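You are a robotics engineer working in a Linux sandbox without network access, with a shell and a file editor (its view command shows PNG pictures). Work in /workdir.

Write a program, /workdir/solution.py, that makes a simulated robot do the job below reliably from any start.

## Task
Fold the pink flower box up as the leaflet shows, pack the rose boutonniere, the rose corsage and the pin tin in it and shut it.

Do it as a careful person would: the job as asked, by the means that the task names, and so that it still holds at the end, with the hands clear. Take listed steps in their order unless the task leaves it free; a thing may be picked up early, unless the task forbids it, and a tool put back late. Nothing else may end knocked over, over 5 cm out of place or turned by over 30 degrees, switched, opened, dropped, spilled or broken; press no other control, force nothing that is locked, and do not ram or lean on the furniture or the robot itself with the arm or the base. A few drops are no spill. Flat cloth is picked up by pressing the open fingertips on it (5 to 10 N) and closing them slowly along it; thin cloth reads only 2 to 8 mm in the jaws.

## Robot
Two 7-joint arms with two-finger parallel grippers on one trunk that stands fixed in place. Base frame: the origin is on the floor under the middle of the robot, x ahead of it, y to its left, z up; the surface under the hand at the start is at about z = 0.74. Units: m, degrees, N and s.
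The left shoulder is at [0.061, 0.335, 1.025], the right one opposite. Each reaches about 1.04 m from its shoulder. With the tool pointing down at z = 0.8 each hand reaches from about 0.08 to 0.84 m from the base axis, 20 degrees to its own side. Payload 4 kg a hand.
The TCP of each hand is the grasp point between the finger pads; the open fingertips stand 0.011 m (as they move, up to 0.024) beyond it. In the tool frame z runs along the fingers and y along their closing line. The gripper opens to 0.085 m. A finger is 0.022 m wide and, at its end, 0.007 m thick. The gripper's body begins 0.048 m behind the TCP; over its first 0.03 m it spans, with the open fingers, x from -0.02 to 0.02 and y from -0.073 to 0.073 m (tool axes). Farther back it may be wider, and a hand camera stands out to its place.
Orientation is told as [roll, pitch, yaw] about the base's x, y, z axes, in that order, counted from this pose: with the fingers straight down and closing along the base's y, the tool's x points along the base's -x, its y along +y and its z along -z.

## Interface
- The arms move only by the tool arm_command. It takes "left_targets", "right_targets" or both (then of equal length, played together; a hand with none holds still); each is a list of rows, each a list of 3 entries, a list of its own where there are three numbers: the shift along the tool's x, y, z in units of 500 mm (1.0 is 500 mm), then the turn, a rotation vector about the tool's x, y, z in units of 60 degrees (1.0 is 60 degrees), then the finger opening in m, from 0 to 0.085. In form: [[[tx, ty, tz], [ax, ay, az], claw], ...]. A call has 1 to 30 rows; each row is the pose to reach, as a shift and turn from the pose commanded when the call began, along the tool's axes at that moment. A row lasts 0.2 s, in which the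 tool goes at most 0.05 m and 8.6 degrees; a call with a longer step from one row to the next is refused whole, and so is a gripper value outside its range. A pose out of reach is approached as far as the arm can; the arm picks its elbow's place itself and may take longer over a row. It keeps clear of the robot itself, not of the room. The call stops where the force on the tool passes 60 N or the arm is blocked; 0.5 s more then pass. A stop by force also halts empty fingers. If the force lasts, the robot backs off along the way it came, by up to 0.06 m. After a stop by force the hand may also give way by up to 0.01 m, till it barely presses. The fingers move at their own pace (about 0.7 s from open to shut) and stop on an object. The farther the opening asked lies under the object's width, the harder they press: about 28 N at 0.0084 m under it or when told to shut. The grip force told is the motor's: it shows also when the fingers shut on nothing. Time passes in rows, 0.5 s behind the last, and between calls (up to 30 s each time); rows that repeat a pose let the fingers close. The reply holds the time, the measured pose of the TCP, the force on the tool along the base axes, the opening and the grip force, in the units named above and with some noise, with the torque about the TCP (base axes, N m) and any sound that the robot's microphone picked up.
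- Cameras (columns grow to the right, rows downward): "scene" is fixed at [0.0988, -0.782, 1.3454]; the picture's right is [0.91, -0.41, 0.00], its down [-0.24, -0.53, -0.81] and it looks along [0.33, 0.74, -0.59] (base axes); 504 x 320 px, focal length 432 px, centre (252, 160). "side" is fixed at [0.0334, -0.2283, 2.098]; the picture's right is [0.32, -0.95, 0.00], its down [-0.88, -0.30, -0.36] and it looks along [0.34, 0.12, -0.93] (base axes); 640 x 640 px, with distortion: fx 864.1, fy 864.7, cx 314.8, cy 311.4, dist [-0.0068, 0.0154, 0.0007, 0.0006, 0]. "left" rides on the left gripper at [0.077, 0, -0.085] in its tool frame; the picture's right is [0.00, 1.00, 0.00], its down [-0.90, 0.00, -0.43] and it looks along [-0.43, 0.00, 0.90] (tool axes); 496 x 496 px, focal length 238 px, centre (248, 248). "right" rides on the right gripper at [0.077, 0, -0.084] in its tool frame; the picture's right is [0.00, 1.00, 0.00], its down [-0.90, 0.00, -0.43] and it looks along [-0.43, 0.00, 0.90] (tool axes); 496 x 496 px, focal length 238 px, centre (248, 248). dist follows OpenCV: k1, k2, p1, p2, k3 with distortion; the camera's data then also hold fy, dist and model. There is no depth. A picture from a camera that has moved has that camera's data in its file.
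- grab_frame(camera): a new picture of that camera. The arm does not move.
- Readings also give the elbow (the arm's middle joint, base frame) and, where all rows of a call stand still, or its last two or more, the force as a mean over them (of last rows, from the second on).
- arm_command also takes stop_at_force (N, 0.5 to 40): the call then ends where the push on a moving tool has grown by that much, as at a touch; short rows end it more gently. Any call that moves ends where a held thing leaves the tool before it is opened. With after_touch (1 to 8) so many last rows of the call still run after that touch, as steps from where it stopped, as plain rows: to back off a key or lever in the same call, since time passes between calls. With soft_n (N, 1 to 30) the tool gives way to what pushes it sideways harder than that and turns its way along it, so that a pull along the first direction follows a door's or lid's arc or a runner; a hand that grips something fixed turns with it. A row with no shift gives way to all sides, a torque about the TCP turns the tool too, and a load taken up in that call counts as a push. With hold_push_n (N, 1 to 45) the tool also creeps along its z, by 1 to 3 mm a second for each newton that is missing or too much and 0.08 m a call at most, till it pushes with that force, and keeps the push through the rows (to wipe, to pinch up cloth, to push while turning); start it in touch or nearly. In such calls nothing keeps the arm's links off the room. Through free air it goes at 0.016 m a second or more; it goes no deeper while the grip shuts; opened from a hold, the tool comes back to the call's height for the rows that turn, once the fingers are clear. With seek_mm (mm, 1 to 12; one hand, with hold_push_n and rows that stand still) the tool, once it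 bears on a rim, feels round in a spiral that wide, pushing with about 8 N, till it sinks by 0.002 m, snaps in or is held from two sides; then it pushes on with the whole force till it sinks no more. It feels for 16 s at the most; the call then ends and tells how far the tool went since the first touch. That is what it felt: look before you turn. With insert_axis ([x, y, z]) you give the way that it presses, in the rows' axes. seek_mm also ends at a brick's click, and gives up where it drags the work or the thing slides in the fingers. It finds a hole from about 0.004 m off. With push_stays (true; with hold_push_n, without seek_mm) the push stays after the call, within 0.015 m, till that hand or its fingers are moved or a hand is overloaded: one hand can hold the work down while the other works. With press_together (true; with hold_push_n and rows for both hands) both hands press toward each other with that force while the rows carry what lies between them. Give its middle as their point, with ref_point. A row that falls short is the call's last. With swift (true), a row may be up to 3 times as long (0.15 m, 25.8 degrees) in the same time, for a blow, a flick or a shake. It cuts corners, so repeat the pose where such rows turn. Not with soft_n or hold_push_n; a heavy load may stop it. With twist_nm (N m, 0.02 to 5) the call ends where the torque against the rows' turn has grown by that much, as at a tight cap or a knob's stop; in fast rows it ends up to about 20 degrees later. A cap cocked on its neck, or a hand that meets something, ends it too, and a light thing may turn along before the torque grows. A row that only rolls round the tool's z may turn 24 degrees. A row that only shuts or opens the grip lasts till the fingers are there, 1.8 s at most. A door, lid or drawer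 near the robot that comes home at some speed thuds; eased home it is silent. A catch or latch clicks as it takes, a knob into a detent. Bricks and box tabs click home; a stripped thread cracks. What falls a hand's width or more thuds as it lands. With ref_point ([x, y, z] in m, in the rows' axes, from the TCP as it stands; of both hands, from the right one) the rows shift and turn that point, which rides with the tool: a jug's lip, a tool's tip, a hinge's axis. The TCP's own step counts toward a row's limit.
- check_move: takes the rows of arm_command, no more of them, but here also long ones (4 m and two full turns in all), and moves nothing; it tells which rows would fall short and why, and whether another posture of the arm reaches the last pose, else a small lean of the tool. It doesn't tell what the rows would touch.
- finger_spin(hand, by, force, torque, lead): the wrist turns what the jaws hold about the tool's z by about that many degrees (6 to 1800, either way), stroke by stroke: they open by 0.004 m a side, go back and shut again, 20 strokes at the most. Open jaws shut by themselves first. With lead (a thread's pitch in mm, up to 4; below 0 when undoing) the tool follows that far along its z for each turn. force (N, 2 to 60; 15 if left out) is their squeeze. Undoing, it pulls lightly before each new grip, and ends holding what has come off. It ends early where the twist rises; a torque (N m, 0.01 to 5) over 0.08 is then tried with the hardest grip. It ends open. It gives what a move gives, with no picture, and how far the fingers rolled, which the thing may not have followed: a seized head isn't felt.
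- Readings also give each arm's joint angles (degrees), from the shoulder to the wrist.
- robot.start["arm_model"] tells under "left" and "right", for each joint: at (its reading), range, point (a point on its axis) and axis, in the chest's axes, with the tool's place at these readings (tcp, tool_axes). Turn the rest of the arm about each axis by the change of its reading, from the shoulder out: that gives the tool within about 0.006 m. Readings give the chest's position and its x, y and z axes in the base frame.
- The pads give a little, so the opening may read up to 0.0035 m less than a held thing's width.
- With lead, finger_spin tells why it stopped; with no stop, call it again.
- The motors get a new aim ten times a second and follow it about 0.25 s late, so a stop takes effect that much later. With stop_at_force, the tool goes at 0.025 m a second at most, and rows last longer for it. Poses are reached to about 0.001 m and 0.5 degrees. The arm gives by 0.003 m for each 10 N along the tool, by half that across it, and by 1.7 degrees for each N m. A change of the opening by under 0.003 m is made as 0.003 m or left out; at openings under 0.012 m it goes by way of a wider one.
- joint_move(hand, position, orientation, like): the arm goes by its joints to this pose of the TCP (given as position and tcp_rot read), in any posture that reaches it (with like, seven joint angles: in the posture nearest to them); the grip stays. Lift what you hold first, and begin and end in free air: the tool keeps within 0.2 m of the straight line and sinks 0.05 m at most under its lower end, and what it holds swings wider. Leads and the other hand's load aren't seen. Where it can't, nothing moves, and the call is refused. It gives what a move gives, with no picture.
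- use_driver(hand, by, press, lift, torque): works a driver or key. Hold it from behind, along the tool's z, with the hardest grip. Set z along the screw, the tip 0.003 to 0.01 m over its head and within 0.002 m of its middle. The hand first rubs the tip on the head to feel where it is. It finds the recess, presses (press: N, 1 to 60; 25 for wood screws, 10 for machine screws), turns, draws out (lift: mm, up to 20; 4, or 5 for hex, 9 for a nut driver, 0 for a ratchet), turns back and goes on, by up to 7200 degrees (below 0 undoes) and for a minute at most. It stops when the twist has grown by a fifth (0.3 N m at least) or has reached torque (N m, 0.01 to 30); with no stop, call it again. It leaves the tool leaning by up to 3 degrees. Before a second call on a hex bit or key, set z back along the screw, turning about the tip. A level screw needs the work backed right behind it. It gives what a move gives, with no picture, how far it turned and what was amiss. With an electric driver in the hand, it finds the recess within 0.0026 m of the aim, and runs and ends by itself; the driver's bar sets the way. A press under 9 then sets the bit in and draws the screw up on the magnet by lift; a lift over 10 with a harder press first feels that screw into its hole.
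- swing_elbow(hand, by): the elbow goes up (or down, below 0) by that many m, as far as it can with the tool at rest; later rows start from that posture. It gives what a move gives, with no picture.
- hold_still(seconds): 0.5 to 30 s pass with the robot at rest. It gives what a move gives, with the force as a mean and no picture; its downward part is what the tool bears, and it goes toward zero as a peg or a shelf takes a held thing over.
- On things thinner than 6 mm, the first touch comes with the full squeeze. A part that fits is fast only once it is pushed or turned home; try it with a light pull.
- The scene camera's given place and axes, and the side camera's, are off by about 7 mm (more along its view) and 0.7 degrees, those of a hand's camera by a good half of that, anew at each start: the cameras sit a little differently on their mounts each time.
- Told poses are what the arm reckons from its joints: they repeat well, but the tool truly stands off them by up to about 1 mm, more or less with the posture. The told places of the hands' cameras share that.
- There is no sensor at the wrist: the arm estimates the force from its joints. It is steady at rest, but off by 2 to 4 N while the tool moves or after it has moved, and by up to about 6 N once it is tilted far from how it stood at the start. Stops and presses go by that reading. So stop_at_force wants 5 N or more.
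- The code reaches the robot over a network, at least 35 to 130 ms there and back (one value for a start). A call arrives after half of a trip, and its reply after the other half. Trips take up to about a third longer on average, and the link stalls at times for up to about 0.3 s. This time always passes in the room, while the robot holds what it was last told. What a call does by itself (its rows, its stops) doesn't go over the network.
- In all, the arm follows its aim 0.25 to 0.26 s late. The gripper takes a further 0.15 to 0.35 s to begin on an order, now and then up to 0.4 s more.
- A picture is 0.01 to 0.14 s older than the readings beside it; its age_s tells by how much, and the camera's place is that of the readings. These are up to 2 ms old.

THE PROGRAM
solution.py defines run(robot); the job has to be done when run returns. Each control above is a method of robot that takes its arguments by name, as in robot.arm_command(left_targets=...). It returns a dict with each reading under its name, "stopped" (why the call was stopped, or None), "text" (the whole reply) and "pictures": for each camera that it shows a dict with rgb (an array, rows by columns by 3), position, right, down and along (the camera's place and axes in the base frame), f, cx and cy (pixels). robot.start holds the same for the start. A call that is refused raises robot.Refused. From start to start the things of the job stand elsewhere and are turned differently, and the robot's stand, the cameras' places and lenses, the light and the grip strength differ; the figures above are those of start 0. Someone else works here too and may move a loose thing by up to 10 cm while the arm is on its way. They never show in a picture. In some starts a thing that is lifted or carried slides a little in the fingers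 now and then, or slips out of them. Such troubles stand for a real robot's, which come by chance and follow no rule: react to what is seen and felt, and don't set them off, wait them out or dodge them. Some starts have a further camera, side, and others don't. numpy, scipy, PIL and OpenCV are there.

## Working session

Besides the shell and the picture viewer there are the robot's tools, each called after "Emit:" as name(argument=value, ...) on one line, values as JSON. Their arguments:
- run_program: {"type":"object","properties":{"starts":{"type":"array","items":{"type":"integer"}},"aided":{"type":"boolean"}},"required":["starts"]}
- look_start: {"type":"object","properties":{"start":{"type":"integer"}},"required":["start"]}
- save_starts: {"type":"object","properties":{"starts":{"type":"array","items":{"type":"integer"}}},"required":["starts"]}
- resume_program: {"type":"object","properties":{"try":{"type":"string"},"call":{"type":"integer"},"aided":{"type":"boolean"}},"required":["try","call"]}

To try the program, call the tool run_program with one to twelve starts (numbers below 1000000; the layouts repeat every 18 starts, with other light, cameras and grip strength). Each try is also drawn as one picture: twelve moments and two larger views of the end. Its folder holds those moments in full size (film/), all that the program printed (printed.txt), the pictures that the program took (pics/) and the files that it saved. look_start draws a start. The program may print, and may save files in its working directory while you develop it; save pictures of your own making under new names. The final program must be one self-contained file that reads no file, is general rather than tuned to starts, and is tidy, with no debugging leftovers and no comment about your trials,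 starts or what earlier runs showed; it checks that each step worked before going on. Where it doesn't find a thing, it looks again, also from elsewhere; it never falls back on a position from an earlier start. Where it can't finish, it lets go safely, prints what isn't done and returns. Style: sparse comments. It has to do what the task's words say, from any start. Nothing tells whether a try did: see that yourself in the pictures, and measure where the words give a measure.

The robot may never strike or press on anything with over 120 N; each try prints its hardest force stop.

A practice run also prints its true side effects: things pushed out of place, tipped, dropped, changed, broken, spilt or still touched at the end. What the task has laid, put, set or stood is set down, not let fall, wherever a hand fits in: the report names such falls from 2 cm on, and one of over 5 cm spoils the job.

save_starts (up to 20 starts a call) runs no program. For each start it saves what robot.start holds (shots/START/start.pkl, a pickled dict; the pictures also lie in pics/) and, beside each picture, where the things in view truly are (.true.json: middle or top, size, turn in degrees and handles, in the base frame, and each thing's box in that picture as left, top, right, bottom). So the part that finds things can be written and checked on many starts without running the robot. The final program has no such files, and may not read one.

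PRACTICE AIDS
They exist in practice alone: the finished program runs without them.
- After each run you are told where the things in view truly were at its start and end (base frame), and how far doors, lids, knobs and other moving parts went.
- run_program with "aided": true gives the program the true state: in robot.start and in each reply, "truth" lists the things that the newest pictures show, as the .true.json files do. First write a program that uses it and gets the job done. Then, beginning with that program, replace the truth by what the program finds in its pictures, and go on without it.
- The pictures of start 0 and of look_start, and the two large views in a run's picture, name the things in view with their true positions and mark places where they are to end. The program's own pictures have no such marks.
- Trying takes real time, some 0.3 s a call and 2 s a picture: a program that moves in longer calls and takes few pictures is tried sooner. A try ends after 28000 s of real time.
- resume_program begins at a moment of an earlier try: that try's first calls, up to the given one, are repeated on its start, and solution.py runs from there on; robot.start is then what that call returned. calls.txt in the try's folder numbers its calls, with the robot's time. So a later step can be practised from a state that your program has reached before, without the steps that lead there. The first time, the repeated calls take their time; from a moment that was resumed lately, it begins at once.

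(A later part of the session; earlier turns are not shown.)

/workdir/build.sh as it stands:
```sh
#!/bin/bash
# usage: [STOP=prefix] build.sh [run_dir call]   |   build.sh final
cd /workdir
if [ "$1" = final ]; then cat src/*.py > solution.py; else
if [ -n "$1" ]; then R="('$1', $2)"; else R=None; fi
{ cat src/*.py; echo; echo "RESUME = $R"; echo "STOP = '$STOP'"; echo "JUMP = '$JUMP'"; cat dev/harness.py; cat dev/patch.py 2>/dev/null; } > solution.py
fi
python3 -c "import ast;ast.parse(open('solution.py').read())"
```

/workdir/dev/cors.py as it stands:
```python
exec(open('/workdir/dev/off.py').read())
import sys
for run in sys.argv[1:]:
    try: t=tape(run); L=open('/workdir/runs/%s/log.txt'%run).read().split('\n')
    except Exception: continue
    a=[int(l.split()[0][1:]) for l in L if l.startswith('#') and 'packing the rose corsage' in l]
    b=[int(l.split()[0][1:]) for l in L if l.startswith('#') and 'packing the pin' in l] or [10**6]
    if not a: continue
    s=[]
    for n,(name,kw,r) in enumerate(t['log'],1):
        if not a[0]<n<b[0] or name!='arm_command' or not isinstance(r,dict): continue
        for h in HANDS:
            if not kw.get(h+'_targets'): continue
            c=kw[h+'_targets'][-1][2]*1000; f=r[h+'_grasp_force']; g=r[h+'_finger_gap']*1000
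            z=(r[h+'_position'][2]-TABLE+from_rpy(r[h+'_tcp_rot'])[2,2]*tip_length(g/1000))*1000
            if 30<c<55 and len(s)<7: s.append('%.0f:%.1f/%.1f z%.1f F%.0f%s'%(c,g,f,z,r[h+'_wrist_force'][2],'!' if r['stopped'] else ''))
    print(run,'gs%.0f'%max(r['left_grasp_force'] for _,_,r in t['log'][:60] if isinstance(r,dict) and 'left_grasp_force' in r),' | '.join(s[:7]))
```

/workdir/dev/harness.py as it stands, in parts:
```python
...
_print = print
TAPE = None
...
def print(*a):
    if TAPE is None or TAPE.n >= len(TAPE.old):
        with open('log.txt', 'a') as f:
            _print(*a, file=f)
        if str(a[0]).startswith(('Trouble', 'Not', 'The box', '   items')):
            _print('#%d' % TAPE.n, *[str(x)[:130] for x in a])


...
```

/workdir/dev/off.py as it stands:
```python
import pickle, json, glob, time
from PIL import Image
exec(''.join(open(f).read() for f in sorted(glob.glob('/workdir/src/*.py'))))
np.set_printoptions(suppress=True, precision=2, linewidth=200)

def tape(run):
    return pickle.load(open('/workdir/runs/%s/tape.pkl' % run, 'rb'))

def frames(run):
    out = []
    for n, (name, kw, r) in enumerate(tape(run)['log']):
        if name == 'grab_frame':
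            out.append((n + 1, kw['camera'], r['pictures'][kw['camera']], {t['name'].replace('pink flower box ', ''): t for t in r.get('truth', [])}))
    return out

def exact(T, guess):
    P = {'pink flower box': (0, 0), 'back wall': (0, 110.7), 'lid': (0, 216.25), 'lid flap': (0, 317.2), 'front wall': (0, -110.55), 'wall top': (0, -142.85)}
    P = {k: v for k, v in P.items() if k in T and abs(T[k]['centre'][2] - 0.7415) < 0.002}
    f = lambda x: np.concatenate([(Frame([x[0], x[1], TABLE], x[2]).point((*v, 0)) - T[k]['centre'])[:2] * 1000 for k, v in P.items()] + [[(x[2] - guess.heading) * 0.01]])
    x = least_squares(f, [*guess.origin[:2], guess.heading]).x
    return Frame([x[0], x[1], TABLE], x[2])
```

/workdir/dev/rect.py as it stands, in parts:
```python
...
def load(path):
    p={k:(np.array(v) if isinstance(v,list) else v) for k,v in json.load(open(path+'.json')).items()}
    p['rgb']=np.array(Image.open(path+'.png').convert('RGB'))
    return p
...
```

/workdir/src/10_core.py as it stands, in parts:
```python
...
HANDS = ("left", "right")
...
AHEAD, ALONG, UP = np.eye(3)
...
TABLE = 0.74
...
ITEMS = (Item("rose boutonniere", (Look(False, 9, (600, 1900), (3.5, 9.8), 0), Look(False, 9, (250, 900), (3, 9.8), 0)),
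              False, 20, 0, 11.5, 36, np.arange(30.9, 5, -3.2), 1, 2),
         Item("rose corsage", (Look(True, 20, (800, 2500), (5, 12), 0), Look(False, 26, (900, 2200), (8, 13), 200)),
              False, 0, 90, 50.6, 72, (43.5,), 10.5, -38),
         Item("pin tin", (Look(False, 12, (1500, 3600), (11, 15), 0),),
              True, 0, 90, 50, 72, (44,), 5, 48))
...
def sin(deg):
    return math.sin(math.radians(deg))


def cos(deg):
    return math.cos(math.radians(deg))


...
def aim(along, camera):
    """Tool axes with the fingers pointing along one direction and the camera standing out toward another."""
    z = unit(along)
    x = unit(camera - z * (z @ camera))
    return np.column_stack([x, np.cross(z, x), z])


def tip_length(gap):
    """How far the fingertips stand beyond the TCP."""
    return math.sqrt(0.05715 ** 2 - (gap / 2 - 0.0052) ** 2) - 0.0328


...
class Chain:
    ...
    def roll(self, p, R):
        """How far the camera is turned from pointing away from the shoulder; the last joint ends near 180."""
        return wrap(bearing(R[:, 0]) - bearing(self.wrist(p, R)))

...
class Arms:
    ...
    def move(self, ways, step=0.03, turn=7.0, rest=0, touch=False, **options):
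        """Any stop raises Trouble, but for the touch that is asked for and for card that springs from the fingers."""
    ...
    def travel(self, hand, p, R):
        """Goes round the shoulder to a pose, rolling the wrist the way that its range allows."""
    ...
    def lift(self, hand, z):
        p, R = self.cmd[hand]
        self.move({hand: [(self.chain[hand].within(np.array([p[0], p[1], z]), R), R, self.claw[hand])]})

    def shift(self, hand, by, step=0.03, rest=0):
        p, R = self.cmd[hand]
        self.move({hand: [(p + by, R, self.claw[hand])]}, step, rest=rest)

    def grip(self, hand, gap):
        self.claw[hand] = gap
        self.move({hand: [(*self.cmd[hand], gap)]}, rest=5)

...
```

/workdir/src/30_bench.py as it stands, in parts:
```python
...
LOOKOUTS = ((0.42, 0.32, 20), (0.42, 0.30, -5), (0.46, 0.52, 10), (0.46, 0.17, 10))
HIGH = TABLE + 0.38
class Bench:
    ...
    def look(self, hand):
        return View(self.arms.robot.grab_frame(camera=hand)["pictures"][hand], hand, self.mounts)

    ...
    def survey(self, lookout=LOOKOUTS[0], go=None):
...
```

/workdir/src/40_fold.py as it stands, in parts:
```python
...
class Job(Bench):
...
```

```bash
cd /workdir; cat > dev/bout.py <<'E'
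exec(open('/workdir/dev/off.py').read())
import sys,os
for run in sys.argv[1:]:
    run=os.path.basename(run)
    try: t=tape(run)
    except Exception as e: continue
    gs=max([r[h+'_grasp_force'] for _,_,r in t['log'][:60] if isinstance(r,dict) and 't' in r for h in HANDS] or [0])
    last=0
    for h in HANDS:
        cur=None
        for n,(name,kw,r) in enumerate(t['log'],1):
            if not isinstance(r,dict) or 't' not in r: continue
            dt=r['t']-last; last=r['t']
            if name!='arm_command' or not kw.get(h+'_targets'): continue
            c=kw[h+'_targets'][-1][2]*1000; f=r[h+'_grasp_force']; g=r[h+'_finger_gap']*1000
            if abs(c-30.9)<0.05: cur=[]
            if cur is not None:
                if c<15 or f>0.5: cur.append('%.1f>%.1f/%.1f(%.1f)%s'%(c,g,f,dt,'!' if r['stopped'] else ''))
                if len(cur)>4 or c>31 or (cur and 21<c<22):
                    print(run,'gs%.0f'%gs,h[0],n,*cur); cur=None
E
python3 dev/bout.py runs/06[1-8]_* 2>&1 | cut -c1-200
```

```text
061_start1 gs22 r 367 14.9>14.7/0.0(1.8) 11.7>11.9/0.1(1.8) 8.5>10.9/5.7(2.2) 8.5>10.9/6.2(0.9) 8.5>10.9/5.8(1.0)
061_start12 gs22 r 387 14.9>14.8/0.0(1.8) 11.7>11.6/0.0(1.8) 8.5>11.2/4.3(1.8) 8.5>11.2/4.3(1.0) 8.5>11.2/4.5(1.8)
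061_start2 gs29 r 363 14.9>14.8/0.0(1.8) 11.7>12.0/0.1(1.7) 8.5>10.8/6.9(1.8) 8.5>10.8/6.7(0.9) 8.5>10.8/6.7(1.8)
061_start3 gs32 r 359 14.9>14.8/0.0(1.8) 11.7>12.0/0.1(1.8) 8.5>10.9/7.6(1.8) 8.5>10.9/7.9(1.0) 8.5>10.9/8.0(1.1)
061_start5 gs23 r 356 14.9>14.8/0.2(1.8) 11.7>12.0/0.0(1.7) 8.5>10.9/6.8(1.8) 8.5>10.9/5.9(0.9) 8.5>10.9/5.9(1.8)
061_start7 gs35 r 363 14.9>14.9/0.0(1.8) 11.7>12.1/0.2(1.7) 8.5>10.9/8.4(1.8) 8.5>10.9/8.5(0.9) 8.5>10.9/7.9(1.0)
065_start1 gs23 r 410 14.9>14.7/0.2(1.9) 11.7>11.9/0.4(1.8) 8.5>10.9/6.0(2.3) 8.5>10.9/5.8(1.0) 8.5>10.9/6.1(1.0)
065_start6 gs24 r 363 14.9>14.7/0.0(1.8) 11.7>12.0/0.0(1.8) 8.5>10.7/6.6(1.8) 8.5>10.7/6.3(1.0) 8.5>10.7/6.3(1.0)
065_start8 gs23 r 358 14.9>14.9/0.0(1.8) 11.7>12.0/0.1(1.8) 8.5>10.8/5.9(1.7) 8.5>10.8/6.3(1.2) 8.5>10.8/6.1(1.2)
065_start8 gs23 r 396 14.9>15.2/0.7(1.7) 11.7>13.2/3.3(2.2) 8.5>9.2/3.2(2.2) 5.3>10.4/0.2(1.6)! 5.3>6.4/1.2(1.4)
065_start9 gs31 r 379 14.9>14.8/0.1(1.8) 11.7>11.9/0.1(1.9) 8.5>10.8/6.9(1.7) 8.5>10.8/6.9(1.0) 8.5>10.8/6.5(1.0)
066_start10 gs26 r 389 14.9>14.7/0.0(1.8) 11.7>12.0/0.0(1.7) 8.5>10.7/6.8(1.8) 8.5>10.7/6.0(0.9) 8.5>10.7/6.7(1.0)
066_start11 gs25 r 376 14.9>14.9/0.1(1.8) 11.7>11.9/0.3(1.8) 8.5>10.8/5.9(1.8) 8.5>10.8/6.4(1.1) 8.5>10.8/6.9(1.8)
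066_start13 gs35 r 362 14.9>14.7/0.1(1.7) 11.7>12.0/0.1(1.7) 8.5>10.9/8.3(1.8) 8.5>10.9/8.3(0.9) 8.5>10.9/8.4(1.0)
066_start16 gs29 r 369 14.9>14.8/0.1(1.8) 11.7>11.9/0.1(1.7) 8.5>10.8/7.5(1.8) 8.5>10.8/7.6(1.0) 8.5>10.8/7.4(1.7)
066_start2 gs29 r 375 14.9>14.8/0.0(1.8) 11.7>12.0/0.0(1.7) 8.5>10.8/6.9(1.8) 8.5>10.8/6.4(1.1) 8.5>10.8/6.5(2.5)
066_start3 gs32 r 369 14.9>14.8/0.1(1.8) 11.7>12.0/0.0(1.8) 8.5>10.4/5.2(2.5) 8.5>10.4/6.0(1.0) 8.5>10.4/5.4(1.0)
066_start4 gs27 r 352 14.9>14.9/0.1(1.9) 11.7>12.0/0.1(1.8) 8.5>10.8/5.9(1.9) 8.5>10.8/6.6(1.0) 8.5>10.8/6.5(1.1)
068_start0 gs23 r 356 14.9>14.8/0.0(1.7) 11.7>11.9/0.0(1.8) 8.5>10.7/6.3(1.8) 8.5>10.7/6.1(0.9) 8.5>10.7/6.5(1.0)
068_start0 gs23 r 382 14.9>14.8/0.1(1.7) 11.7>11.6/0.1(1.8) 8.5>11.3/5.3(1.7) 8.5>11.3/5.2(1.0) 8.5>11.3/4.6(1.0)
068_start13 gs35 r 386 14.9>14.7/0.0(1.8) 11.7>12.0/0.1(1.7) 8.5>18.4/0.0(1.6)! 8.5>9.1/19.4(0.8) 8.5>9.1/18.2(0.9)
068_start14 gs18 r 355 14.9>14.7/0.1(1.8) 11.7>12.0/0.0(1.8) 8.5>10.9/8.0(1.9) 8.5>10.9/7.4(1.0) 8.5>10.9/7.8(1.2)
068_start15 gs30 r 370 14.9>14.8/0.1(1.8) 11.7>11.8/0.2(1.8) 8.5>10.7/6.7(2.1) 8.5>10.7/6.7(1.1) 8.5>10.7/6.8(1.1)
068_start17 gs16 r 374 14.9>14.7/0.1(1.8) 11.7>12.0/0.3(1.8) 8.5>10.8/4.9(2.2) 8.5>10.8/5.0(1.0) 8.5>10.8/4.8(1.8)
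068_start3 gs32 r 372 14.9>14.8/0.0(1.8) 11.7>12.0/0.0(1.8) 8.5>12.0/0.0(2.6) 5.3>8.3/11.4(2.0) 5.3>8.3/11.5(1.2)
```

```bash
cd /workdir; grep -n "def sighting" -A22 src/20_see.py; python3 - <<'E'
import json,glob
f=sorted(glob.glob('/workdir/shots/13/pics/*.true.json'))
print(f)
for t in json.load(open(f[0])) if f else []:
    if 'bout' in str(t): print(t)
E
```

```text
199:def sighting(item, points, leaves=()):
200-    """Where to take an item that covers these places, its direction and its size in mm."""
201-    whole = np.vstack([points, *leaves])
202-    axis, narrow, wide = principal(points)
203-    if wide < 1.2 * narrow:
204-        axis = principal(whole)[0]
205-    along = points @ axis * 1000 * np.sign(-(((whole - whole.mean(0)) @ axis) ** 3).sum())
206-    if item.from_tail and np.ptp(along) > STANDING:
207-        points = points[along < along.min() + 28]
208-        axis = principal(points)[0]
209-        axis *= np.sign((whole.mean(0) - points.mean(0)) @ axis)
210-        points = points + axis * (item.from_tail - 14) / 1000
211-    return Sighting(points.mean(0), axis, np.ptp(along), narrow)
212-
213-
214-def blobs(mask, bridge):
215-    closed = cv2.morphologyEx(np.uint8(mask), cv2.MORPH_CLOSE, np.ones((bridge, bridge)))
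216-    return cv2.findContours(closed, cv2.RETR_EXTERNAL, cv2.CHAIN_APPROX_NONE)[0]
217-
218-
219-def spot_items(view, box, angles, item, look):
220-    """Sightings of what has this look, on the table."""
221-    centre = view.position[:2]
['/workdir/shots/13/pics/000_left.true.json', '/workdir/shots/13/pics/000_right.true.json', '/workdir/shots/13/pics/000_scene.true.json', '/workdir/shots/13/pics/000_side.true.json']
```

```bash
cd /workdir; cat > dev/patch.py <<'E'


def exp(job):
    A = job.arms
    for hand in HANDS:
        A.lift(hand, HIGH)
    job.survey(LOOKOUTS[1], A.swing)
    item, hand, rng = ITEMS[0], 'right', np.random.default_rng(1)
    for seq in [(18, 7.5)] * 8 + [(15, 7.5)] * 6 + [(18, 6.5)] * 6 + [(14.9, 11.7, 8.5)] * 8:
        t = TAPE.T[item.name]
        yaw = t['yaw'] + rng.uniform(-3, 3)
        axis = np.array([cos(yaw), sin(yaw), 0])
        spot = np.array([*t['centre'][:2], TABLE]) + np.r_[rng.uniform(-0.002, 0.002, 2), 0] - 0.018 * axis
        R = min((aim(-UP, axis * e) for e in (1, -1)), key=lambda R: abs(A.chain[hand].roll(spot, R)))
        p = spot + UP * (item.grip_at / 1000 + tip_length(item.width / 1000))
        A.grip(hand, 0.036)
        A.travel(hand, p + 0.06 * UP, R)
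        A.move({hand: [(p, R, A.claw[hand])]}, step=0.015, rest=1)
        for c in seq:
            n = TAPE.n
            A.grip(hand, c / 1000)
        A.shift(hand, 0.015 * UP, rest=1)
        g = ['%.1f/%.1f%s' % (r[hand + '_finger_gap'] * 1000, r[hand + '_grasp_force'], '!' * bool(r['stopped'])) for _, _, r in TAPE.log[n:]]
        dt = TAPE.log[n][2]['t'] - TAPE.log[n - 1][2]['t']
        with open('exp.txt', 'a') as f:
            _print(seq[-2:], '%.1fs' % dt, *g, end=' | ', file=f)
        A.shift(hand, -0.0145 * UP, step=0.008, rest=1)
        A.grip(hand, 0.036)
        A.shift(hand, 0.05 * UP)
        job.look(hand)


Job.steps = lambda self: [('exp', lambda: exp(self))]
E
./build.sh; echo ok
```

```text
ok
```

Emit:
run_program(starts=[3,7,13], aided=true)

```text
start 3: the program ran to its end; ended at 447 s after 296 calls; force stops 0; side effects: boutonniere broken; picture: runs/069_start3/film.png
truly, at the start (base frame, m): pink flower box middle [0.612, -0.086, 0.741], turned 3.0 degrees; rose boutonniere middle [0.614, -0.345, 0.753], turned 2.0 degrees; pink flower box inside top [0.612, -0.084, 0.743], turned 3.0 degrees; rose corsage middle [0.554, 0.343, 0.755], turned -42.0 degrees; pin tin middle [0.463, -0.372, 0.75], turned -98.0 degrees; pink flower box left lid wing middle [0.496, 0.127, 0.741], turned to 0.0 degrees (shut 90.0, open 0.0); pink flower box lid middle [0.6, 0.13, 0.741], turned to 0.0 degrees (shut 90.0, open 0.0); pink flower box lid flap middle [0.595, 0.231, 0.741], turned to 0.0 degrees (shut 90.0, open 0.0); pink flower box left back ear middle [0.491, 0.015, 0.741], turned to 0.0 degrees (shut 90.0, open 0.0); pink flower box back wall middle [0.606, 0.025, 0.741], turned to -0.0 degrees (shut 90.0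, open 0.0); pink flower box right lid wing middle [0.704, 0.139, 0.741], turned to 0.0 degrees (shut 90.0, open 0.0); pink flower box right back ear middle [0.722, 0.028, 0.741], turned to 0.0 degrees (shut 90.0, open 0.0); pink flower box left side middle [0.497, -0.092, 0.741], turned to -0.0 degrees (shut 90.0, open 0.0); pink flower box left front ear middle [0.503, -0.2, 0.741], turned to -0.0 degrees (shut 90.0, open 0.0); pink flower box inner wall middle [0.622, -0.261, 0.741], turned to -0.0 degrees (shut 90.0, open 0.0); pink flower box wall top middle [0.62, -0.229, 0.741], turned to -0.0 degrees (shut 90.0, open 0.0)
truly, at the end (base frame, m): pink flower box middle [0.613, -0.084, 0.742], turned 3.0 degrees; rose boutonniere middle [0.618, -0.314, 0.753], turned 3.0 degrees; pink flower box inside top [0.613, -0.082, 0.743], turned 3.0 degrees; rose corsage middle [0.554, 0.343, 0.755], turned -42.0 degrees; pin tin middle [0.463, -0.372, 0.75], turned -98.0 degrees; pink flower box inner wall middle [0.623, -0.259, 0.742], turned to -0.0 degrees (shut 90.0, open 0.0); pink flower box wall top middle [0.621, -0.227, 0.742], turned to -0.0 degrees (shut 90.0, open 0.0); pink flower box front wall middle [0.619, -0.195, 0.742], turned to 0.0 degrees (shut 90.0, open 0.0); pink flower box left front ear middle [0.503, -0.198, 0.742], turned to 0.0 degrees (shut 90.0, open 0.0); pink flower box right front ear middle [0.734, -0.185, 0.742], turned to 0.0 degrees (shut 90.0, open 0.0); pink flower box left side middle [0.497, -0.091, 0.742], turned to -0.0 degrees (shut 90.0, open 0.0); pink flower box right side middle [0.728, -0.077, 0.742], turned to -0.0 degrees (shut 90.0, open 0.0); pink flower box back wall middle [0.606, 0.027, 0.742], turned to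 -0.0 degrees (shut 90.0, open 0.0); flower box leaflet middle [0.896, -0.11, 0.873], turned -93.0 degrees; pink flower box left back ear middle [0.491, 0.017, 0.742], turned to 0.0 degrees (shut 90.0, open 0.0); pink flower box right back ear middle [0.722, 0.03, 0.742], turned to 0.0 degrees (shut 90.0, open 0.0)
truly, parts that move: pink flower box left lid wing turns from 90 (shut) to 0 (open) degrees: 0 at the start, 0 to 0 on the way, 0 at the end; pink flower box lid turns from 90 (shut) to 0 (open) degrees: 0 at the start, 0 to 0 on the way, 0 at the end; pink flower box lid flap turns from 90 (shut) to 0 (open) degrees: 0 at the start, 0 to 0 on the way, 0 at the end; pink flower box left back ear turns from 90 (shut) to 0 (open) degrees: 0 at the start, 0 to 0 on the way, 0 at the end; pink flower box back wall turns from 90 (shut) to 0 (open) degrees: -0 at the start, -0 to -0 on the way, -0 at the end; pink flower box right lid wing turns from 90 (shut) to 0 (open) degrees: 0 at the start, 0 to 0 on the way, 0 at the end; pink flower box right back ear turns from 90 (shut) to 0 (open) degrees: 0 at the start, 0 to 0 on the way, 0 at the end; pink flower box left side turns from 90 (shut) to 0 (open) degrees: -0 at the start, -0 to -0 on the way, -0 at the end
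#296 The box is folded, packed and shut.

start 7: the program ran to its end; ended at 428 s after 296 calls; force stops 0; side effects: boutonniere broken; picture: runs/069_start7/film.png
truly, at the start (base frame, m): pink flower box middle [0.395, -0.091, 0.741], turned -32.0 degrees; rose boutonniere middle [0.52, -0.277, 0.753], turned -28.0 degrees; pink flower box inside top [0.396, -0.089, 0.743], turned -32.0 degrees; rose corsage middle [0.495, 0.359, 0.755], turned 99.0 degrees; pin tin middle [0.37, -0.368, 0.75], turned -1.0 degrees; pink flower box lid middle [0.509, 0.093, 0.741], turned to 0.0 degrees (shut 90.0, open 0.0); pink flower box right lid wing middle [0.6, 0.04, 0.741], turned to 0.0 degrees (shut 90.0, open 0.0); pink flower box lid flap middle [0.563, 0.178, 0.741], turned to 0.0 degrees (shut 90.0, open 0.0); pink flower box back wall middle [0.453, 0.003, 0.741], turned to -0.0 degrees (shut 90.0, open 0.0); pink flower box left lid wing middle [0.423, 0.151, 0.741], turned to 0.0 degrees (shut 90.0, open 0.0); pink flower box right back ear middle [0.55, -0.061, 0.741], turned to 0.0 degrees (shut 90.0, open 0.0); pink flower box right front ear middle [0.435, -0.243, 0.741], turned to -0.0 degrees (shut 90.0, open 0.0); pink flower box left back ear middle [0.354, 0.062, 0.741], turned to 0.0 degrees (shut 90.0, open 0.0); pink flower box right side middle [0.493, -0.152, 0.741], turned to -0.0 degrees (shut 90.0, open 0.0); flower box leaflet middle [0.761, -0.109, 0.873], turned -107.0 degrees; pink flower box wall top middle [0.319, -0.212, 0.741], turned to -0.0 degrees (shut 90.0, open 0.0)
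truly, at the end (base frame, m): pink flower box middle [0.395, -0.091, 0.741], turned -32.0 degrees; rose boutonniere middle [0.536, -0.262, 0.753], turned -27.0 degrees; pink flower box inside top [0.396, -0.089, 0.743], turned -32.0 degrees; rose corsage middle [0.495, 0.359, 0.755], turned 99.0 degrees; pin tin middle [0.37, -0.368, 0.75], turned -1.0 degrees; pink flower box right front ear middle [0.435, -0.243, 0.741], turned to -0.0 degrees (shut 90.0, open 0.0); pink flower box right side middle [0.493, -0.152, 0.741], turned to -0.0 degrees (shut 90.0, open 0.0); pink flower box right back ear middle [0.55, -0.061, 0.741], turned to 0.0 degrees (shut 90.0, open 0.0); pink flower box front wall middle [0.336, -0.184, 0.741], turned to -0.0 degrees (shut 90.0, open 0.0); pink flower box wall top middle [0.319, -0.212, 0.741], turned to -0.0 degrees (shut 90.0, open 0.0); pink flower box inner wall middle [0.302, -0.239, 0.741], turned to -0.0 degrees (shut 90.0, open 0.0); flower box leaflet middle [0.761, -0.109, 0.873], turned -107.0 degrees; pink flower box back wall middle [0.453, 0.003, 0.741], turned to -0.0 degrees (shut 90.0, open 0.0); pink flower box right lid wing middle [0.6, 0.04, 0.741], turned to 0.0 degrees (shut 90.0, open 0.0); pink flower box left front ear middle [0.24, -0.12, 0.741], turned to -0.0 degrees (shut 90.0, open 0.0); pink flower box left side middle [0.297, -0.029, 0.741], turned to -0.0 degrees (shut 90.0, open 0.0)
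truly, parts that move: pink flower box lid turns from 90 (shut) to 0 (open) degrees: 0 at the start, 0 to 0 on the way, 0 at the end; pink flower box right lid wing turns from 90 (shut) to 0 (open) degrees: 0 at the start, 0 to 0 on the way, 0 at the end; pink flower box lid flap turns from 90 (shut) to 0 (open) degrees: 0 at the start, 0 to 0 on the way, 0 at the end; pink flower box back wall turns from 90 (shut) to 0 (open) degrees: -0 at the start, -0 to -0 on the way, -0 at the end; pink flower box left lid wing turns from 90 (shut) to 0 (open) degrees: 0 at the start, 0 to 0 on the way, 0 at the end; pink flower box right back ear turns from 90 (shut) to 0 (open) degrees: 0 at the start, 0 to 0 on the way, 0 at the end; pink flower box right front ear turns from 90 (shut) to 0 (open) degrees: -0 at the start, -0 to -0 on the way, -0 at the end; pink flower box left back ear turns from 90 (shut) to 0 (open) degrees: 0 at the start, 0 to 0 on the way, 0 at the end
#296 The box is folded, packed and shut.

start 13: the program ran to its end; ended at 430 s after 296 calls; force stops 0; side effects: boutonniere broken; picture: runs/069_start13/film.png
truly, at the start (base frame, m): pink flower box middle [0.437, -0.073, 0.741], turned 8.0 degrees; rose boutonniere middle [0.556, -0.389, 0.753], turned -29.0 degrees; pink flower box inside top [0.436, -0.071, 0.743], turned 8.0 degrees; rose corsage middle [0.459, 0.35, 0.755], turned -93.0 degrees; pin tin middle [0.297, -0.38, 0.75], turned 111.0 degrees; pink flower box right back ear middle [0.536, 0.05, 0.741], turned to 0.0 degrees (shut 90.0, open 0.0); pink flower box right lid wing middle [0.509, 0.16, 0.741], turned to 0.0 degrees (shut 90.0, open 0.0); pink flower box back wall middle [0.421, 0.037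, 0.741], turned to -0.0 degrees (shut 90.0, open 0.0); pink flower box right side middle [0.551, -0.056, 0.741], turned to -0.0 degrees (shut 90.0, open 0.0); pink flower box lid middle [0.406, 0.142, 0.741], turned to 0.0 degrees (shut 90.0, open 0.0); pink flower box inner wall middle [0.461, -0.246, 0.741], turned to -0.0 degrees (shut 90.0, open 0.0); pink flower box lid flap middle [0.392, 0.241, 0.741], turned to 0.0 degrees (shut 90.0, open 0.0); pink flower box wall top middle [0.457, -0.214, 0.741], turned to -0.0 degrees (shut 90.0, open 0.0); pink flower box left back ear middle [0.307, 0.018, 0.741], turned to 0.0 degrees (shut 90.0, open 0.0); pink flower box left lid wing middle [0.302, 0.13, 0.741], turned to 0.0 degrees (shut 90.0, open 0.0); pink flower box right front ear middle [0.566, -0.163, 0.741], turned to -0.0 degrees (shut 90.0, open 0.0)
truly, at the end (base frame, m): pink flower box middle [0.437, -0.073, 0.741], turned 8.0 degrees; rose boutonniere middle [0.565, -0.386, 0.753], turned -28.0 degrees; pink flower box inside top [0.436, -0.071, 0.743], turned 8.0 degrees; rose corsage middle [0.459, 0.35, 0.755], turned -93.0 degrees; pin tin middle [0.297, -0.38, 0.75], turned 111.0 degrees; pink flower box inner wall middle [0.461, -0.246, 0.741], turned to -0.0 degrees (shut 90.0, open 0.0); pink flower box wall top middle [0.457, -0.214, 0.741], turned to -0.0 degrees (shut 90.0, open 0.0); pink flower box right front ear middle [0.566, -0.163, 0.741], turned to -0.0 degrees (shut 90.0, open 0.0); pink flower box front wall middle [0.452, -0.182, 0.741], turned to -0.0 degrees (shut 90.0, open 0.0); pink flower box left front ear middle [0.337, -0.195, 0.741], turned to -0.0 degrees (shut 90.0, open 0.0); flower box leaflet middle [0.768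, -0.153, 0.873], turned -76.0 degrees; pink flower box right side middle [0.551, -0.056, 0.741], turned to -0.0 degrees (shut 90.0, open 0.0); pink flower box left side middle [0.322, -0.089, 0.741], turned to -0.0 degrees (shut 90.0, open 0.0); pink flower box lid flap middle [0.392, 0.241, 0.741], turned to 0.0 degrees (shut 90.0, open 0.0); pink flower box lid middle [0.406, 0.142, 0.741], turned to 0.0 degrees (shut 90.0, open 0.0); pink flower box right lid wing middle [0.509, 0.16, 0.741], turned to 0.0 degrees (shut 90.0, open 0.0)
truly, parts that move: pink flower box right back ear turns from 90 (shut) to 0 (open) degrees: 0 at the start, 0 to 0 on the way, 0 at the end; pink flower box right lid wing turns from 90 (shut) to 0 (open) degrees: 0 at the start, 0 to 0 on the way, 0 at the end; pink flower box back wall turns from 90 (shut) to 0 (open) degrees: -0 at the start, -0 to -0 on the way, -0 at the end; pink flower box right side turns from 90 (shut) to 0 (open) degrees: -0 at the start, -0 to -0 on the way, -0 at the end; pink flower box lid turns from 90 (shut) to 0 (open) degrees: 0 at the start, 0 to 0 on the way, 0 at the end; pink flower box inner wall turns from 90 (shut) to 0 (open) degrees: -0 at the start, -0 to -0 on the way, -0 at the end; pink flower box lid flap turns from 90 (shut) to 0 (open) degrees: 0 at the start, 0 to 0 on the way, 0 at the end; pink flower box wall top turns from 90 (shut) to 0 (open) degrees: -0 at the start, -0 to -0 on the way, -0 at the end
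#296 The box is folded, packed and shut.
```

```bash
cd /workdir; for s in 3 7 13; do cat runs/069_start$s/exp.txt; echo; echo; done
```

```text
(18, 7.5) 2.4s 9.9/13.6 9.9/13.8 | (18, 7.5) 2.4s 9.1/16.5 9.1/15.7 | (18, 7.5) 2.4s 9.1/17.3 9.1/17.3 | (18, 7.5) 2.4s 8.8/19.4 8.8/19.7 | (18, 7.5) 2.2s 8.8/5.8 8.8/5.6 | (18, 7.5) 2.5s 8.3/19.6 8.3/19.9 | (18, 7.5) 2.4s 8.3/20.9 8.3/20.2 | (18, 7.5) 2.4s 8.1/21.1 8.1/21.3 | (15, 7.5) 2.2s 8.8/3.1 8.8/2.6 | (15, 7.5) 2.0s 8.3/4.9 8.3/5.1 | (15, 7.5) 2.4s 8.1/22.0 8.1/22.4 | (15, 7.5) 2.2s 8.3/2.9 8.3/3.2 | (15, 7.5) 2.3s 8.3/1.9 8.3/1.4 | (15, 7.5) 2.2s 8.3/4.7 8.3/4.7 | (18, 6.5) 2.4s 7.5/22.2 7.5/22.6 | (18, 6.5) 2.4s 7.5/23.6 7.5/23.7 | (18, 6.5) 2.2s 8.1/3.8 8.1/4.4 | (18, 6.5) 2.0s 7.3/26.1 7.3/25.7 | (18, 6.5) 2.2s 7.5/3.2 7.5/3.9 | (18, 6.5) 2.2s 7.5/4.8 7.5/4.3 | (11.7, 8.5) 1.8s 7.5/0.0 8.1/0.7 | (11.7, 8.5) 1.8s 8.8/0.1 8.8/0.1 | (11.7, 8.5) 1.8s 8.1/0.0 8.1/0.1 | (11.7, 8.5) 1.8s 8.1/0.1 8.1/0.0 | (11.7, 8.5) 1.8s 8.3/0.0 8.3/0.0 | (11.7, 8.5) 1.8s 8.1/0.1 8.1/0.0 | (11.7, 8.5) 1.9s 8.1/0.0 8.1/0.1 | (11.7, 8.5) 1.8s 8.3/0.1 8.3/0.0 | 

(18, 7.5) 2.1s 9.9/17.5 9.6/18.4 | (18, 7.5) 2.3s 9.9/8.4 9.9/8.0 | (18, 7.5) 2.3s 9.3/19.8 9.3/19.9 | (18, 7.5) 2.1s 9.6/5.0 9.6/5.0 | (18, 7.5) 2.0s 9.6/5.5 9.6/6.0 | (18, 7.5) 2.3s 9.3/20.4 9.3/20.6 | (18, 7.5) 2.1s 9.6/5.3 9.6/5.3 | (18, 7.5) 2.1s 9.6/5.5 9.6/5.8 | (15, 7.5) 2.2s 9.6/5.1 9.6/5.4 | (15, 7.5) 2.1s 9.3/5.4 9.3/5.5 | (15, 7.5) 2.1s 9.3/6.0 9.3/5.1 | (15, 7.5) 2.1s 9.3/5.6 9.3/6.4 | (15, 7.5) 2.1s 9.6/6.2 9.6/6.5 | (15, 7.5) 2.1s 9.6/5.7 9.6/6.0 | (18, 6.5) 2.4s 8.7/20.7 8.7/21.7 | (18, 6.5) 2.2s 8.4/23.6 8.4/23.7 | (18, 6.5) 2.2s 8.7/7.6 8.7/7.6 | (18, 6.5) 2.1s 8.7/8.6 8.7/8.3 | (18, 6.5) 2.3s 8.4/23.5 8.4/23.4 | (18, 6.5) 2.1s 8.7/8.0 8.7/7.7 | (11.7, 8.5) 1.8s 8.7/3.1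 8.7/2.4 | (11.7, 8.5) 1.7s 8.7/3.0 8.7/3.1 | (11.7, 8.5) 1.8s 9.3/0.6 9.3/0.0 | (11.7, 8.5) 1.8s 9.3/0.1 9.3/0.2 | (11.7, 8.5) 1.7s 9.3/1.5 9.3/1.4 | (11.7, 8.5) 1.8s 8.7/3.1 8.7/2.4 | (11.7, 8.5) 1.7s 9.3/0.0 9.6/0.5 | (11.7, 8.5) 1.8s 9.3/1.4 9.3/1.6 | 

(18, 7.5) 2.2s 9.9/15.3 9.9/13.8 | (18, 7.5) 2.4s 9.6/17.2 9.6/17.3 | (18, 7.5) 2.5s 9.1/18.2 9.1/17.9 | (18, 7.5) 2.4s 8.8/20.6 8.8/20.5 | (18, 7.5) 2.2s 9.1/6.3 9.1/6.4 | (18, 7.5) 1.9s 9.1/6.4 9.1/6.4 | (18, 7.5) 2.1s 9.1/7.4 9.1/7.1 | (18, 7.5) 2.3s 8.8/21.1 8.8/20.7 | (15, 7.5) 2.1s 8.8/7.3 8.8/6.8 | (15, 7.5) 2.3s 8.3/20.6 8.3/21.9 | (15, 7.5) 1.9s 8.3/21.8 8.3/22.2 | (15, 7.5) 1.9s 8.3/22.1 8.3/22.2 | (15, 7.5) 2.3s 8.0/22.7 8.0/22.7 | (15, 7.5) 2.3s 8.3/2.8 8.3/3.4 | (18, 6.5) 2.1s 8.3/5.7 8.3/6.1 | (18, 6.5) 2.1s 7.7/24.3 7.7/24.3 | (18, 6.5) 2.4s 7.7/26.0 7.7/25.8 | (18, 6.5) 1.9s 8.0/4.3 8.0/4.6 | (18, 6.5) 2.1s 8.0/4.0 8.0/3.6 | (18, 6.5) 2.0s 7.7/26.4 7.7/26.1 | (11.7, 8.5) 1.7s 8.3/0.3 8.3/0.6 | (11.7, 8.5) 1.7s 9.1/0.1 9.1/0.1 | (11.7, 8.5) 1.8s 8.3/0.1 8.3/0.1 | (11.7, 8.5) 1.8s 8.0/0.9 8.0/0.7 | (11.7, 8.5) 1.7s 8.3/0.1 8.3/0.7 | (11.7, 8.5) 1.7s 8.3/0.1 8.3/0.1 | (11.7, 8.5) 1.8s 8.3/0.8 8.3/0.8 | (11.7, 8.5) 1.9s 8.3/0.5 8.3/0.0 | 
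```

```bash
cd /workdir; cat > /tmp/a.py <<'E'
exec(open('/workdir/dev/off.py').read())
for run,ns in (('068_start3',(369,370,371)),('068_start13',(383,384,385))):
    t=tape(run)
    for n in ns:
        name,kw,r=t['log'][n-1]
        print(run,n,[l for l in r['text'].split('\n') if not l.startswith(('left','chest','right_joint','right_elbow'))])
E
python3 /tmp/a.py; python3 dev/cors.py 066_start3 066_start13 067_start3 067_start13 2>&1 | cut -c1-400 | head -20
```

```text
068_start3 369 ['t: 675.8', 'right_position: [0.5973, -0.3472, 0.7652]', 'right_tcp_rot: [0.0, 0.1, -177.4]', 'right_wrist_force: [0.2, 1.4, 2.9]', 'right_mean force: [0.2, 1.44, 2.79]', 'right_torque: [-0.2, 0.16, 0.08]', 'right_finger_gap: 0.012', 'right_grasp_force: 0.0', "right joints allow a turn about the tool's z of: [220.0, -220.0]"]
068_start3 370 ['t: 678.4', 'right_position: [0.5974, -0.3473, 0.7656]', 'right_tcp_rot: [0.0, 0.1, -177.4]', 'right_wrist_force: [0.6, 1.0, 3.1]', 'right_mean force: [0.18, 1.4, 2.87]', 'right_torque: [-0.16, 0.22, 0.05]', 'right_finger_gap: 0.012', 'right_grasp_force: 0.0', "right joints allow a turn about the tool's z of: [220.0, -220.0]"]
068_start3 371 ['t: 680.4', 'right_position: [0.5969, -0.3469, 0.7653]', 'right_tcp_rot: [0.0, 0.2, -177.4]', 'right_wrist_force: [0.3, 0.8, 1.7]', 'right_mean force: [0.36, 0.82, 1.88]', 'right_torque: [-0.12, 0.13, 0.03]', 'right_finger_gap: 0.0083', 'right_grasp_force: 11.4', "right joints allow a turn about the tool's z of: [220.0, -220.0]"]
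068_start13 383 ['t: 674.1', 'right_position: [0.5387, -0.3808, 0.7653]', 'right_tcp_rot: [0.0, -0.2, 150.7]', 'right_wrist_force: [-0.6, 0.4, 0.0]', 'right_mean force: [-0.54, 0.42, -0.01]', 'right_torque: [-0.12, -0.03, -0.04]', 'right_finger_gap: 0.012', 'right_grasp_force: 0.1', "right joints allow a turn about the tool's z of: [200.0, -250.0]"]
068_start13 384 ['t: 675.7', 'right_position: [0.5387, -0.3807, 0.7653]', 'right_tcp_rot: [0.0, -0.2, 150.7]', 'right_wrist_force: [-0.6, 0.3, 0.0]', 'right_mean force: [-0.55, 0.37, 0.02]', 'right_torque: [-0.12, -0.02, -0.03]', 'right_finger_gap: 0.0184', 'right_grasp_force: 0.0', "right joints allow a turn about the tool's z of: [200.0, -250.0]", 'stopped in row 6 (right hand): the held thing left the tool; the commanded pose is now the measured one']
068_start13 385 ['t: 676.5', 'right_position: [0.5395, -0.3808, 0.7654]', 'right_tcp_rot: [0.1, -0.2, 150.7]', 'right_wrist_force: [-1.4, 0.5, 0.6]', 'right_torque: [-0.15, -0.07, -0.07]', 'right_finger_gap: 0.0091', 'right_grasp_force: 19.4', "right joints allow a turn about the tool's z of: [200.0, -250.0]"]
066_start3 gs32 54:54.3/0.1 z10.4 F0 | 51:50.7/0.0 z9.7 F1 | 48:48.1/0.0 z9.1 F0! | 48:48.1/0.2 z10.0 F-0 | 44:50.4/1.5 z10.5 F-0! | 44:45.2/0.9 z9.7 F-0 | 41:44.5/0.0 z9.2 F0!
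066_start13 gs35 54:53.6/0.0 z10.4 F0 | 51:50.9/0.4 z9.9 F0 | 48:48.0/0.1 z9.4 F0! | 48:48.0/0.1 z9.6 F0 | 44:53.6/0.1 z11.6 F1! | 44:45.1/0.6 z10.0 F0 | 41:43.5/0.1 z8.8 F1!
```

```bash
cd /workdir; python3 - <<'E'
s=open('dev/patch.py').read()
s=s.replace("[(18, 7.5)] * 8 + [(15, 7.5)] * 6 + [(18, 6.5)] * 6 + [(14.9, 11.7, 8.5)] * 8","[(13, 9.8), (18, 9.8)] * 7 + [(12.6, 9.4), (18, 9.4)] * 7")
s=s.replace("""        with open('exp.txt', 'a') as f:
            _print(seq[-2:], '%.1fs' % dt, *g, end=' | ', file=f)""","""        job.look(hand)
        with open('exp.txt', 'a') as f:
            _print(seq[-2:], '%.1fs' % dt, *g, 'up%.0f' % TAPE.T[item.name]['tilt'] if TAPE.T[item.name]['centre'][2] > 0.762 else 'DOWN', end=' | ', file=f)""")
open('dev/patch.py','w').write(s)
E
./build.sh; echo ok
```

```text
ok
```

Emit:
run_program(starts=[3,13], aided=true)

```text
start 3: the program ran to its end; ended at 433 s after 317 calls; force stops 0; side effects: boutonniere broken; picture: runs/070_start3/film.png
truly, at the start (base frame, m): pink flower box middle [0.612, -0.086, 0.741], turned 3.0 degrees; rose boutonniere middle [0.614, -0.345, 0.753], turned 2.0 degrees; pink flower box inside top [0.612, -0.084, 0.743], turned 3.0 degrees; rose corsage middle [0.554, 0.343, 0.755], turned -42.0 degrees; pin tin middle [0.463, -0.372, 0.75], turned -98.0 degrees; pink flower box left lid wing middle [0.496, 0.127, 0.741], turned to 0.0 degrees (shut 90.0, open 0.0); pink flower box lid middle [0.6, 0.13, 0.741], turned to 0.0 degrees (shut 90.0, open 0.0); pink flower box lid flap middle [0.595, 0.231, 0.741], turned to 0.0 degrees (shut 90.0, open 0.0); pink flower box left back ear middle [0.491, 0.015, 0.741], turned to 0.0 degrees (shut 90.0, open 0.0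); pink flower box back wall middle [0.606, 0.025, 0.741], turned to -0.0 degrees (shut 90.0, open 0.0); pink flower box right lid wing middle [0.704, 0.139, 0.741], turned to 0.0 degrees (shut 90.0, open 0.0); pink flower box right back ear middle [0.722, 0.028, 0.741], turned to 0.0 degrees (shut 90.0, open 0.0); pink flower box left side middle [0.497, -0.092, 0.741], turned to -0.0 degrees (shut 90.0, open 0.0); pink flower box left front ear middle [0.503, -0.2, 0.741], turned to -0.0 degrees (shut 90.0, open 0.0); pink flower box inner wall middle [0.622, -0.261, 0.741], turned to -0.0 degrees (shut 90.0, open 0.0); pink flower box wall top middle [0.62, -0.229, 0.741], turned to -0.0 degrees (shut 90.0, open 0.0)
truly, at the end (base frame, m): pink flower box middle [0.612, -0.086, 0.741], turned 3.0 degrees; rose boutonniere middle [0.612, -0.321, 0.753], turned 7.0 degrees; pink flower box inside top [0.612, -0.084, 0.743], turned 3.0 degrees; rose corsage middle [0.554, 0.343, 0.755], turned -42.0 degrees; pin tin middle [0.463, -0.372, 0.75], turned -98.0 degrees; pink flower box inner wall middle [0.622, -0.261, 0.741], turned to -0.0 degrees (shut 90.0, open 0.0); pink flower box wall top middle [0.62, -0.229, 0.741], turned to -0.0 degrees (shut 90.0, open 0.0); pink flower box front wall middle [0.619, -0.197, 0.741], turned to -0.0 degrees (shut 90.0, open 0.0); pink flower box left front ear middle [0.503, -0.2, 0.741], turned to -0.0 degrees (shut 90.0, open 0.0); pink flower box right front ear middle [0.734, -0.187, 0.741], turned to -0.0 degrees (shut 90.0, open 0.0); pink flower box left side middle [0.497, -0.092, 0.741], turned to -0.0 degrees (shut 90.0, open 0.0); pink flower box right side middle [0.728, -0.079, 0.741], turned to -0.0 degrees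 (shut 90.0, open 0.0); pink flower box back wall middle [0.606, 0.025, 0.741], turned to -0.0 degrees (shut 90.0, open 0.0); pink flower box left back ear middle [0.491, 0.015, 0.741], turned to 0.0 degrees (shut 90.0, open 0.0); flower box leaflet middle [0.896, -0.11, 0.873], turned -93.0 degrees; pink flower box right back ear middle [0.722, 0.028, 0.741], turned to 0.0 degrees (shut 90.0, open 0.0)
truly, parts that move: pink flower box left lid wing turns from 90 (shut) to 0 (open) degrees: 0 at the start, 0 to 0 on the way, 0 at the end; pink flower box lid turns from 90 (shut) to 0 (open) degrees: 0 at the start, 0 to 0 on the way, 0 at the end; pink flower box lid flap turns from 90 (shut) to 0 (open) degrees: 0 at the start, 0 to 0 on the way, 0 at the end; pink flower box left back ear turns from 90 (shut) to 0 (open) degrees: 0 at the start, 0 to 0 on the way, 0 at the end; pink flower box back wall turns from 90 (shut) to 0 (open) degrees: -0 at the start, -0 to -0 on the way, -0 at the end; pink flower box right lid wing turns from 90 (shut) to 0 (open) degrees: 0 at the start, 0 to 0 on the way, 0 at the end; pink flower box right back ear turns from 90 (shut) to 0 (open) degrees: 0 at the start, 0 to 0 on the way, 0 at the end; pink flower box left side turns from 90 (shut) to 0 (open) degrees: -0 at the start, -0 to -0 on the way, -0 at the end
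#317 The box is folded, packed and shut.

start 13: the program ran to its end; ended at 413 s after 317 calls; force stops 0; side effects: boutonniere broken; picture: runs/070_start13/film.png
truly, at the start (base frame, m): pink flower box middle [0.437, -0.073, 0.741], turned 8.0 degrees; rose boutonniere middle [0.556, -0.389, 0.753], turned -29.0 degrees; pink flower box inside top [0.436, -0.071, 0.743], turned 8.0 degrees; rose corsage middle [0.459, 0.35, 0.755], turned -93.0 degrees; pin tin middle [0.297, -0.38, 0.75], turned 111.0 degrees; pink flower box right back ear middle [0.536, 0.05, 0.741], turned to 0.0 degrees (shut 90.0, open 0.0); pink flower box right lid wing middle [0.509, 0.16, 0.741], turned to 0.0 degrees (shut 90.0, open 0.0); pink flower box back wall middle [0.421, 0.037, 0.741], turned to -0.0 degrees (shut 90.0, open 0.0); pink flower box right side middle [0.551, -0.056, 0.741], turned to -0.0 degrees (shut 90.0, open 0.0); pink flower box lid middle [0.406, 0.142, 0.741], turned to 0.0 degrees (shut 90.0, open 0.0); pink flower box inner wall middle [0.461, -0.246, 0.741], turned to -0.0 degrees (shut 90.0, open 0.0); pink flower box lid flap middle [0.392, 0.241, 0.741], turned to 0.0 degrees (shut 90.0, open 0.0); pink flower box wall top middle [0.457, -0.214, 0.741], turned to -0.0 degrees (shut 90.0, open 0.0); pink flower box left back ear middle [0.307, 0.018, 0.741], turned to 0.0 degrees (shut 90.0, open 0.0); pink flower box left lid wing middle [0.302, 0.13, 0.741], turned to 0.0 degrees (shut 90.0, open 0.0); pink flower box right front ear middle [0.566, -0.163, 0.741], turned to -0.0 degrees (shut 90.0, open 0.0)
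truly, at the end (base frame, m): pink flower box middle [0.437, -0.073, 0.741], turned 8.0 degrees; rose boutonniere middle [0.58, -0.394, 0.753], turned -25.0 degrees; pink flower box inside top [0.436, -0.071, 0.743], turned 8.0 degrees; rose corsage middle [0.459, 0.35, 0.755], turned -93.0 degrees; pin tin middle [0.297, -0.38, 0.75], turned 111.0 degrees; pink flower box inner wall middle [0.461, -0.246, 0.741], turned to -0.0 degrees (shut 90.0, open 0.0); pink flower box wall top middle [0.457, -0.214, 0.741], turned to -0.0 degrees (shut 90.0, open 0.0); pink flower box right front ear middle [0.566, -0.163, 0.741], turned to -0.0 degrees (shut 90.0, open 0.0); pink flower box front wall middle [0.452, -0.182, 0.741], turned to -0.0 degrees (shut 90.0, open 0.0); flower box leaflet middle [0.768, -0.153, 0.873], turned -76.0 degrees; pink flower box left front ear middle [0.337, -0.195, 0.741], turned to -0.0 degrees (shut 90.0, open 0.0); pink flower box right side middle [0.551, -0.056, 0.741], turned to -0.0 degrees (shut 90.0, open 0.0); pink flower box lid flap middle [0.392, 0.241, 0.741], turned to 0.0 degrees (shut 90.0, open 0.0); pink flower box left side middle [0.322, -0.089, 0.741], turned to -0.0 degrees (shut 90.0, open 0.0); pink flower box lid middle [0.406, 0.142, 0.741], turned to 0.0 degrees (shut 90.0, open 0.0); pink flower box right lid wing middle [0.509, 0.16, 0.741], turned to 0.0 degrees (shut 90.0, open 0.0)
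truly, parts that move: pink flower box right back ear turns from 90 (shut) to 0 (open) degrees: 0 at the start, 0 to 0 on the way, 0 at the end; pink flower box right lid wing turns from 90 (shut) to 0 (open) degrees: 0 at the start, 0 to 0 on the way, 0 at the end; pink flower box back wall turns from 90 (shut) to 0 (open) degrees: -0 at the start, -0 to -0 on the way, -0 at the end; pink flower box right side turns from 90 (shut) to 0 (open) degrees: -0 at the start, -0 to -0 on the way, -0 at the end; pink flower box lid turns from 90 (shut) to 0 (open) degrees: 0 at the start, 0 to 0 on the way, 0 at the end; pink flower box inner wall turns from 90 (shut) to 0 (open) degrees: -0 at the start, -0 to -0 on the way, -0 at the end; pink flower box lid flap turns from 90 (shut) to 0 (open) degrees: 0 at the start, 0 to 0 on the way, 0 at the end; pink flower box wall top turns from 90 (shut) to 0 (open) degrees: -0 at the start, -0 to -0 on the way, -0 at the end
#317 The box is folded, packed and shut.
```

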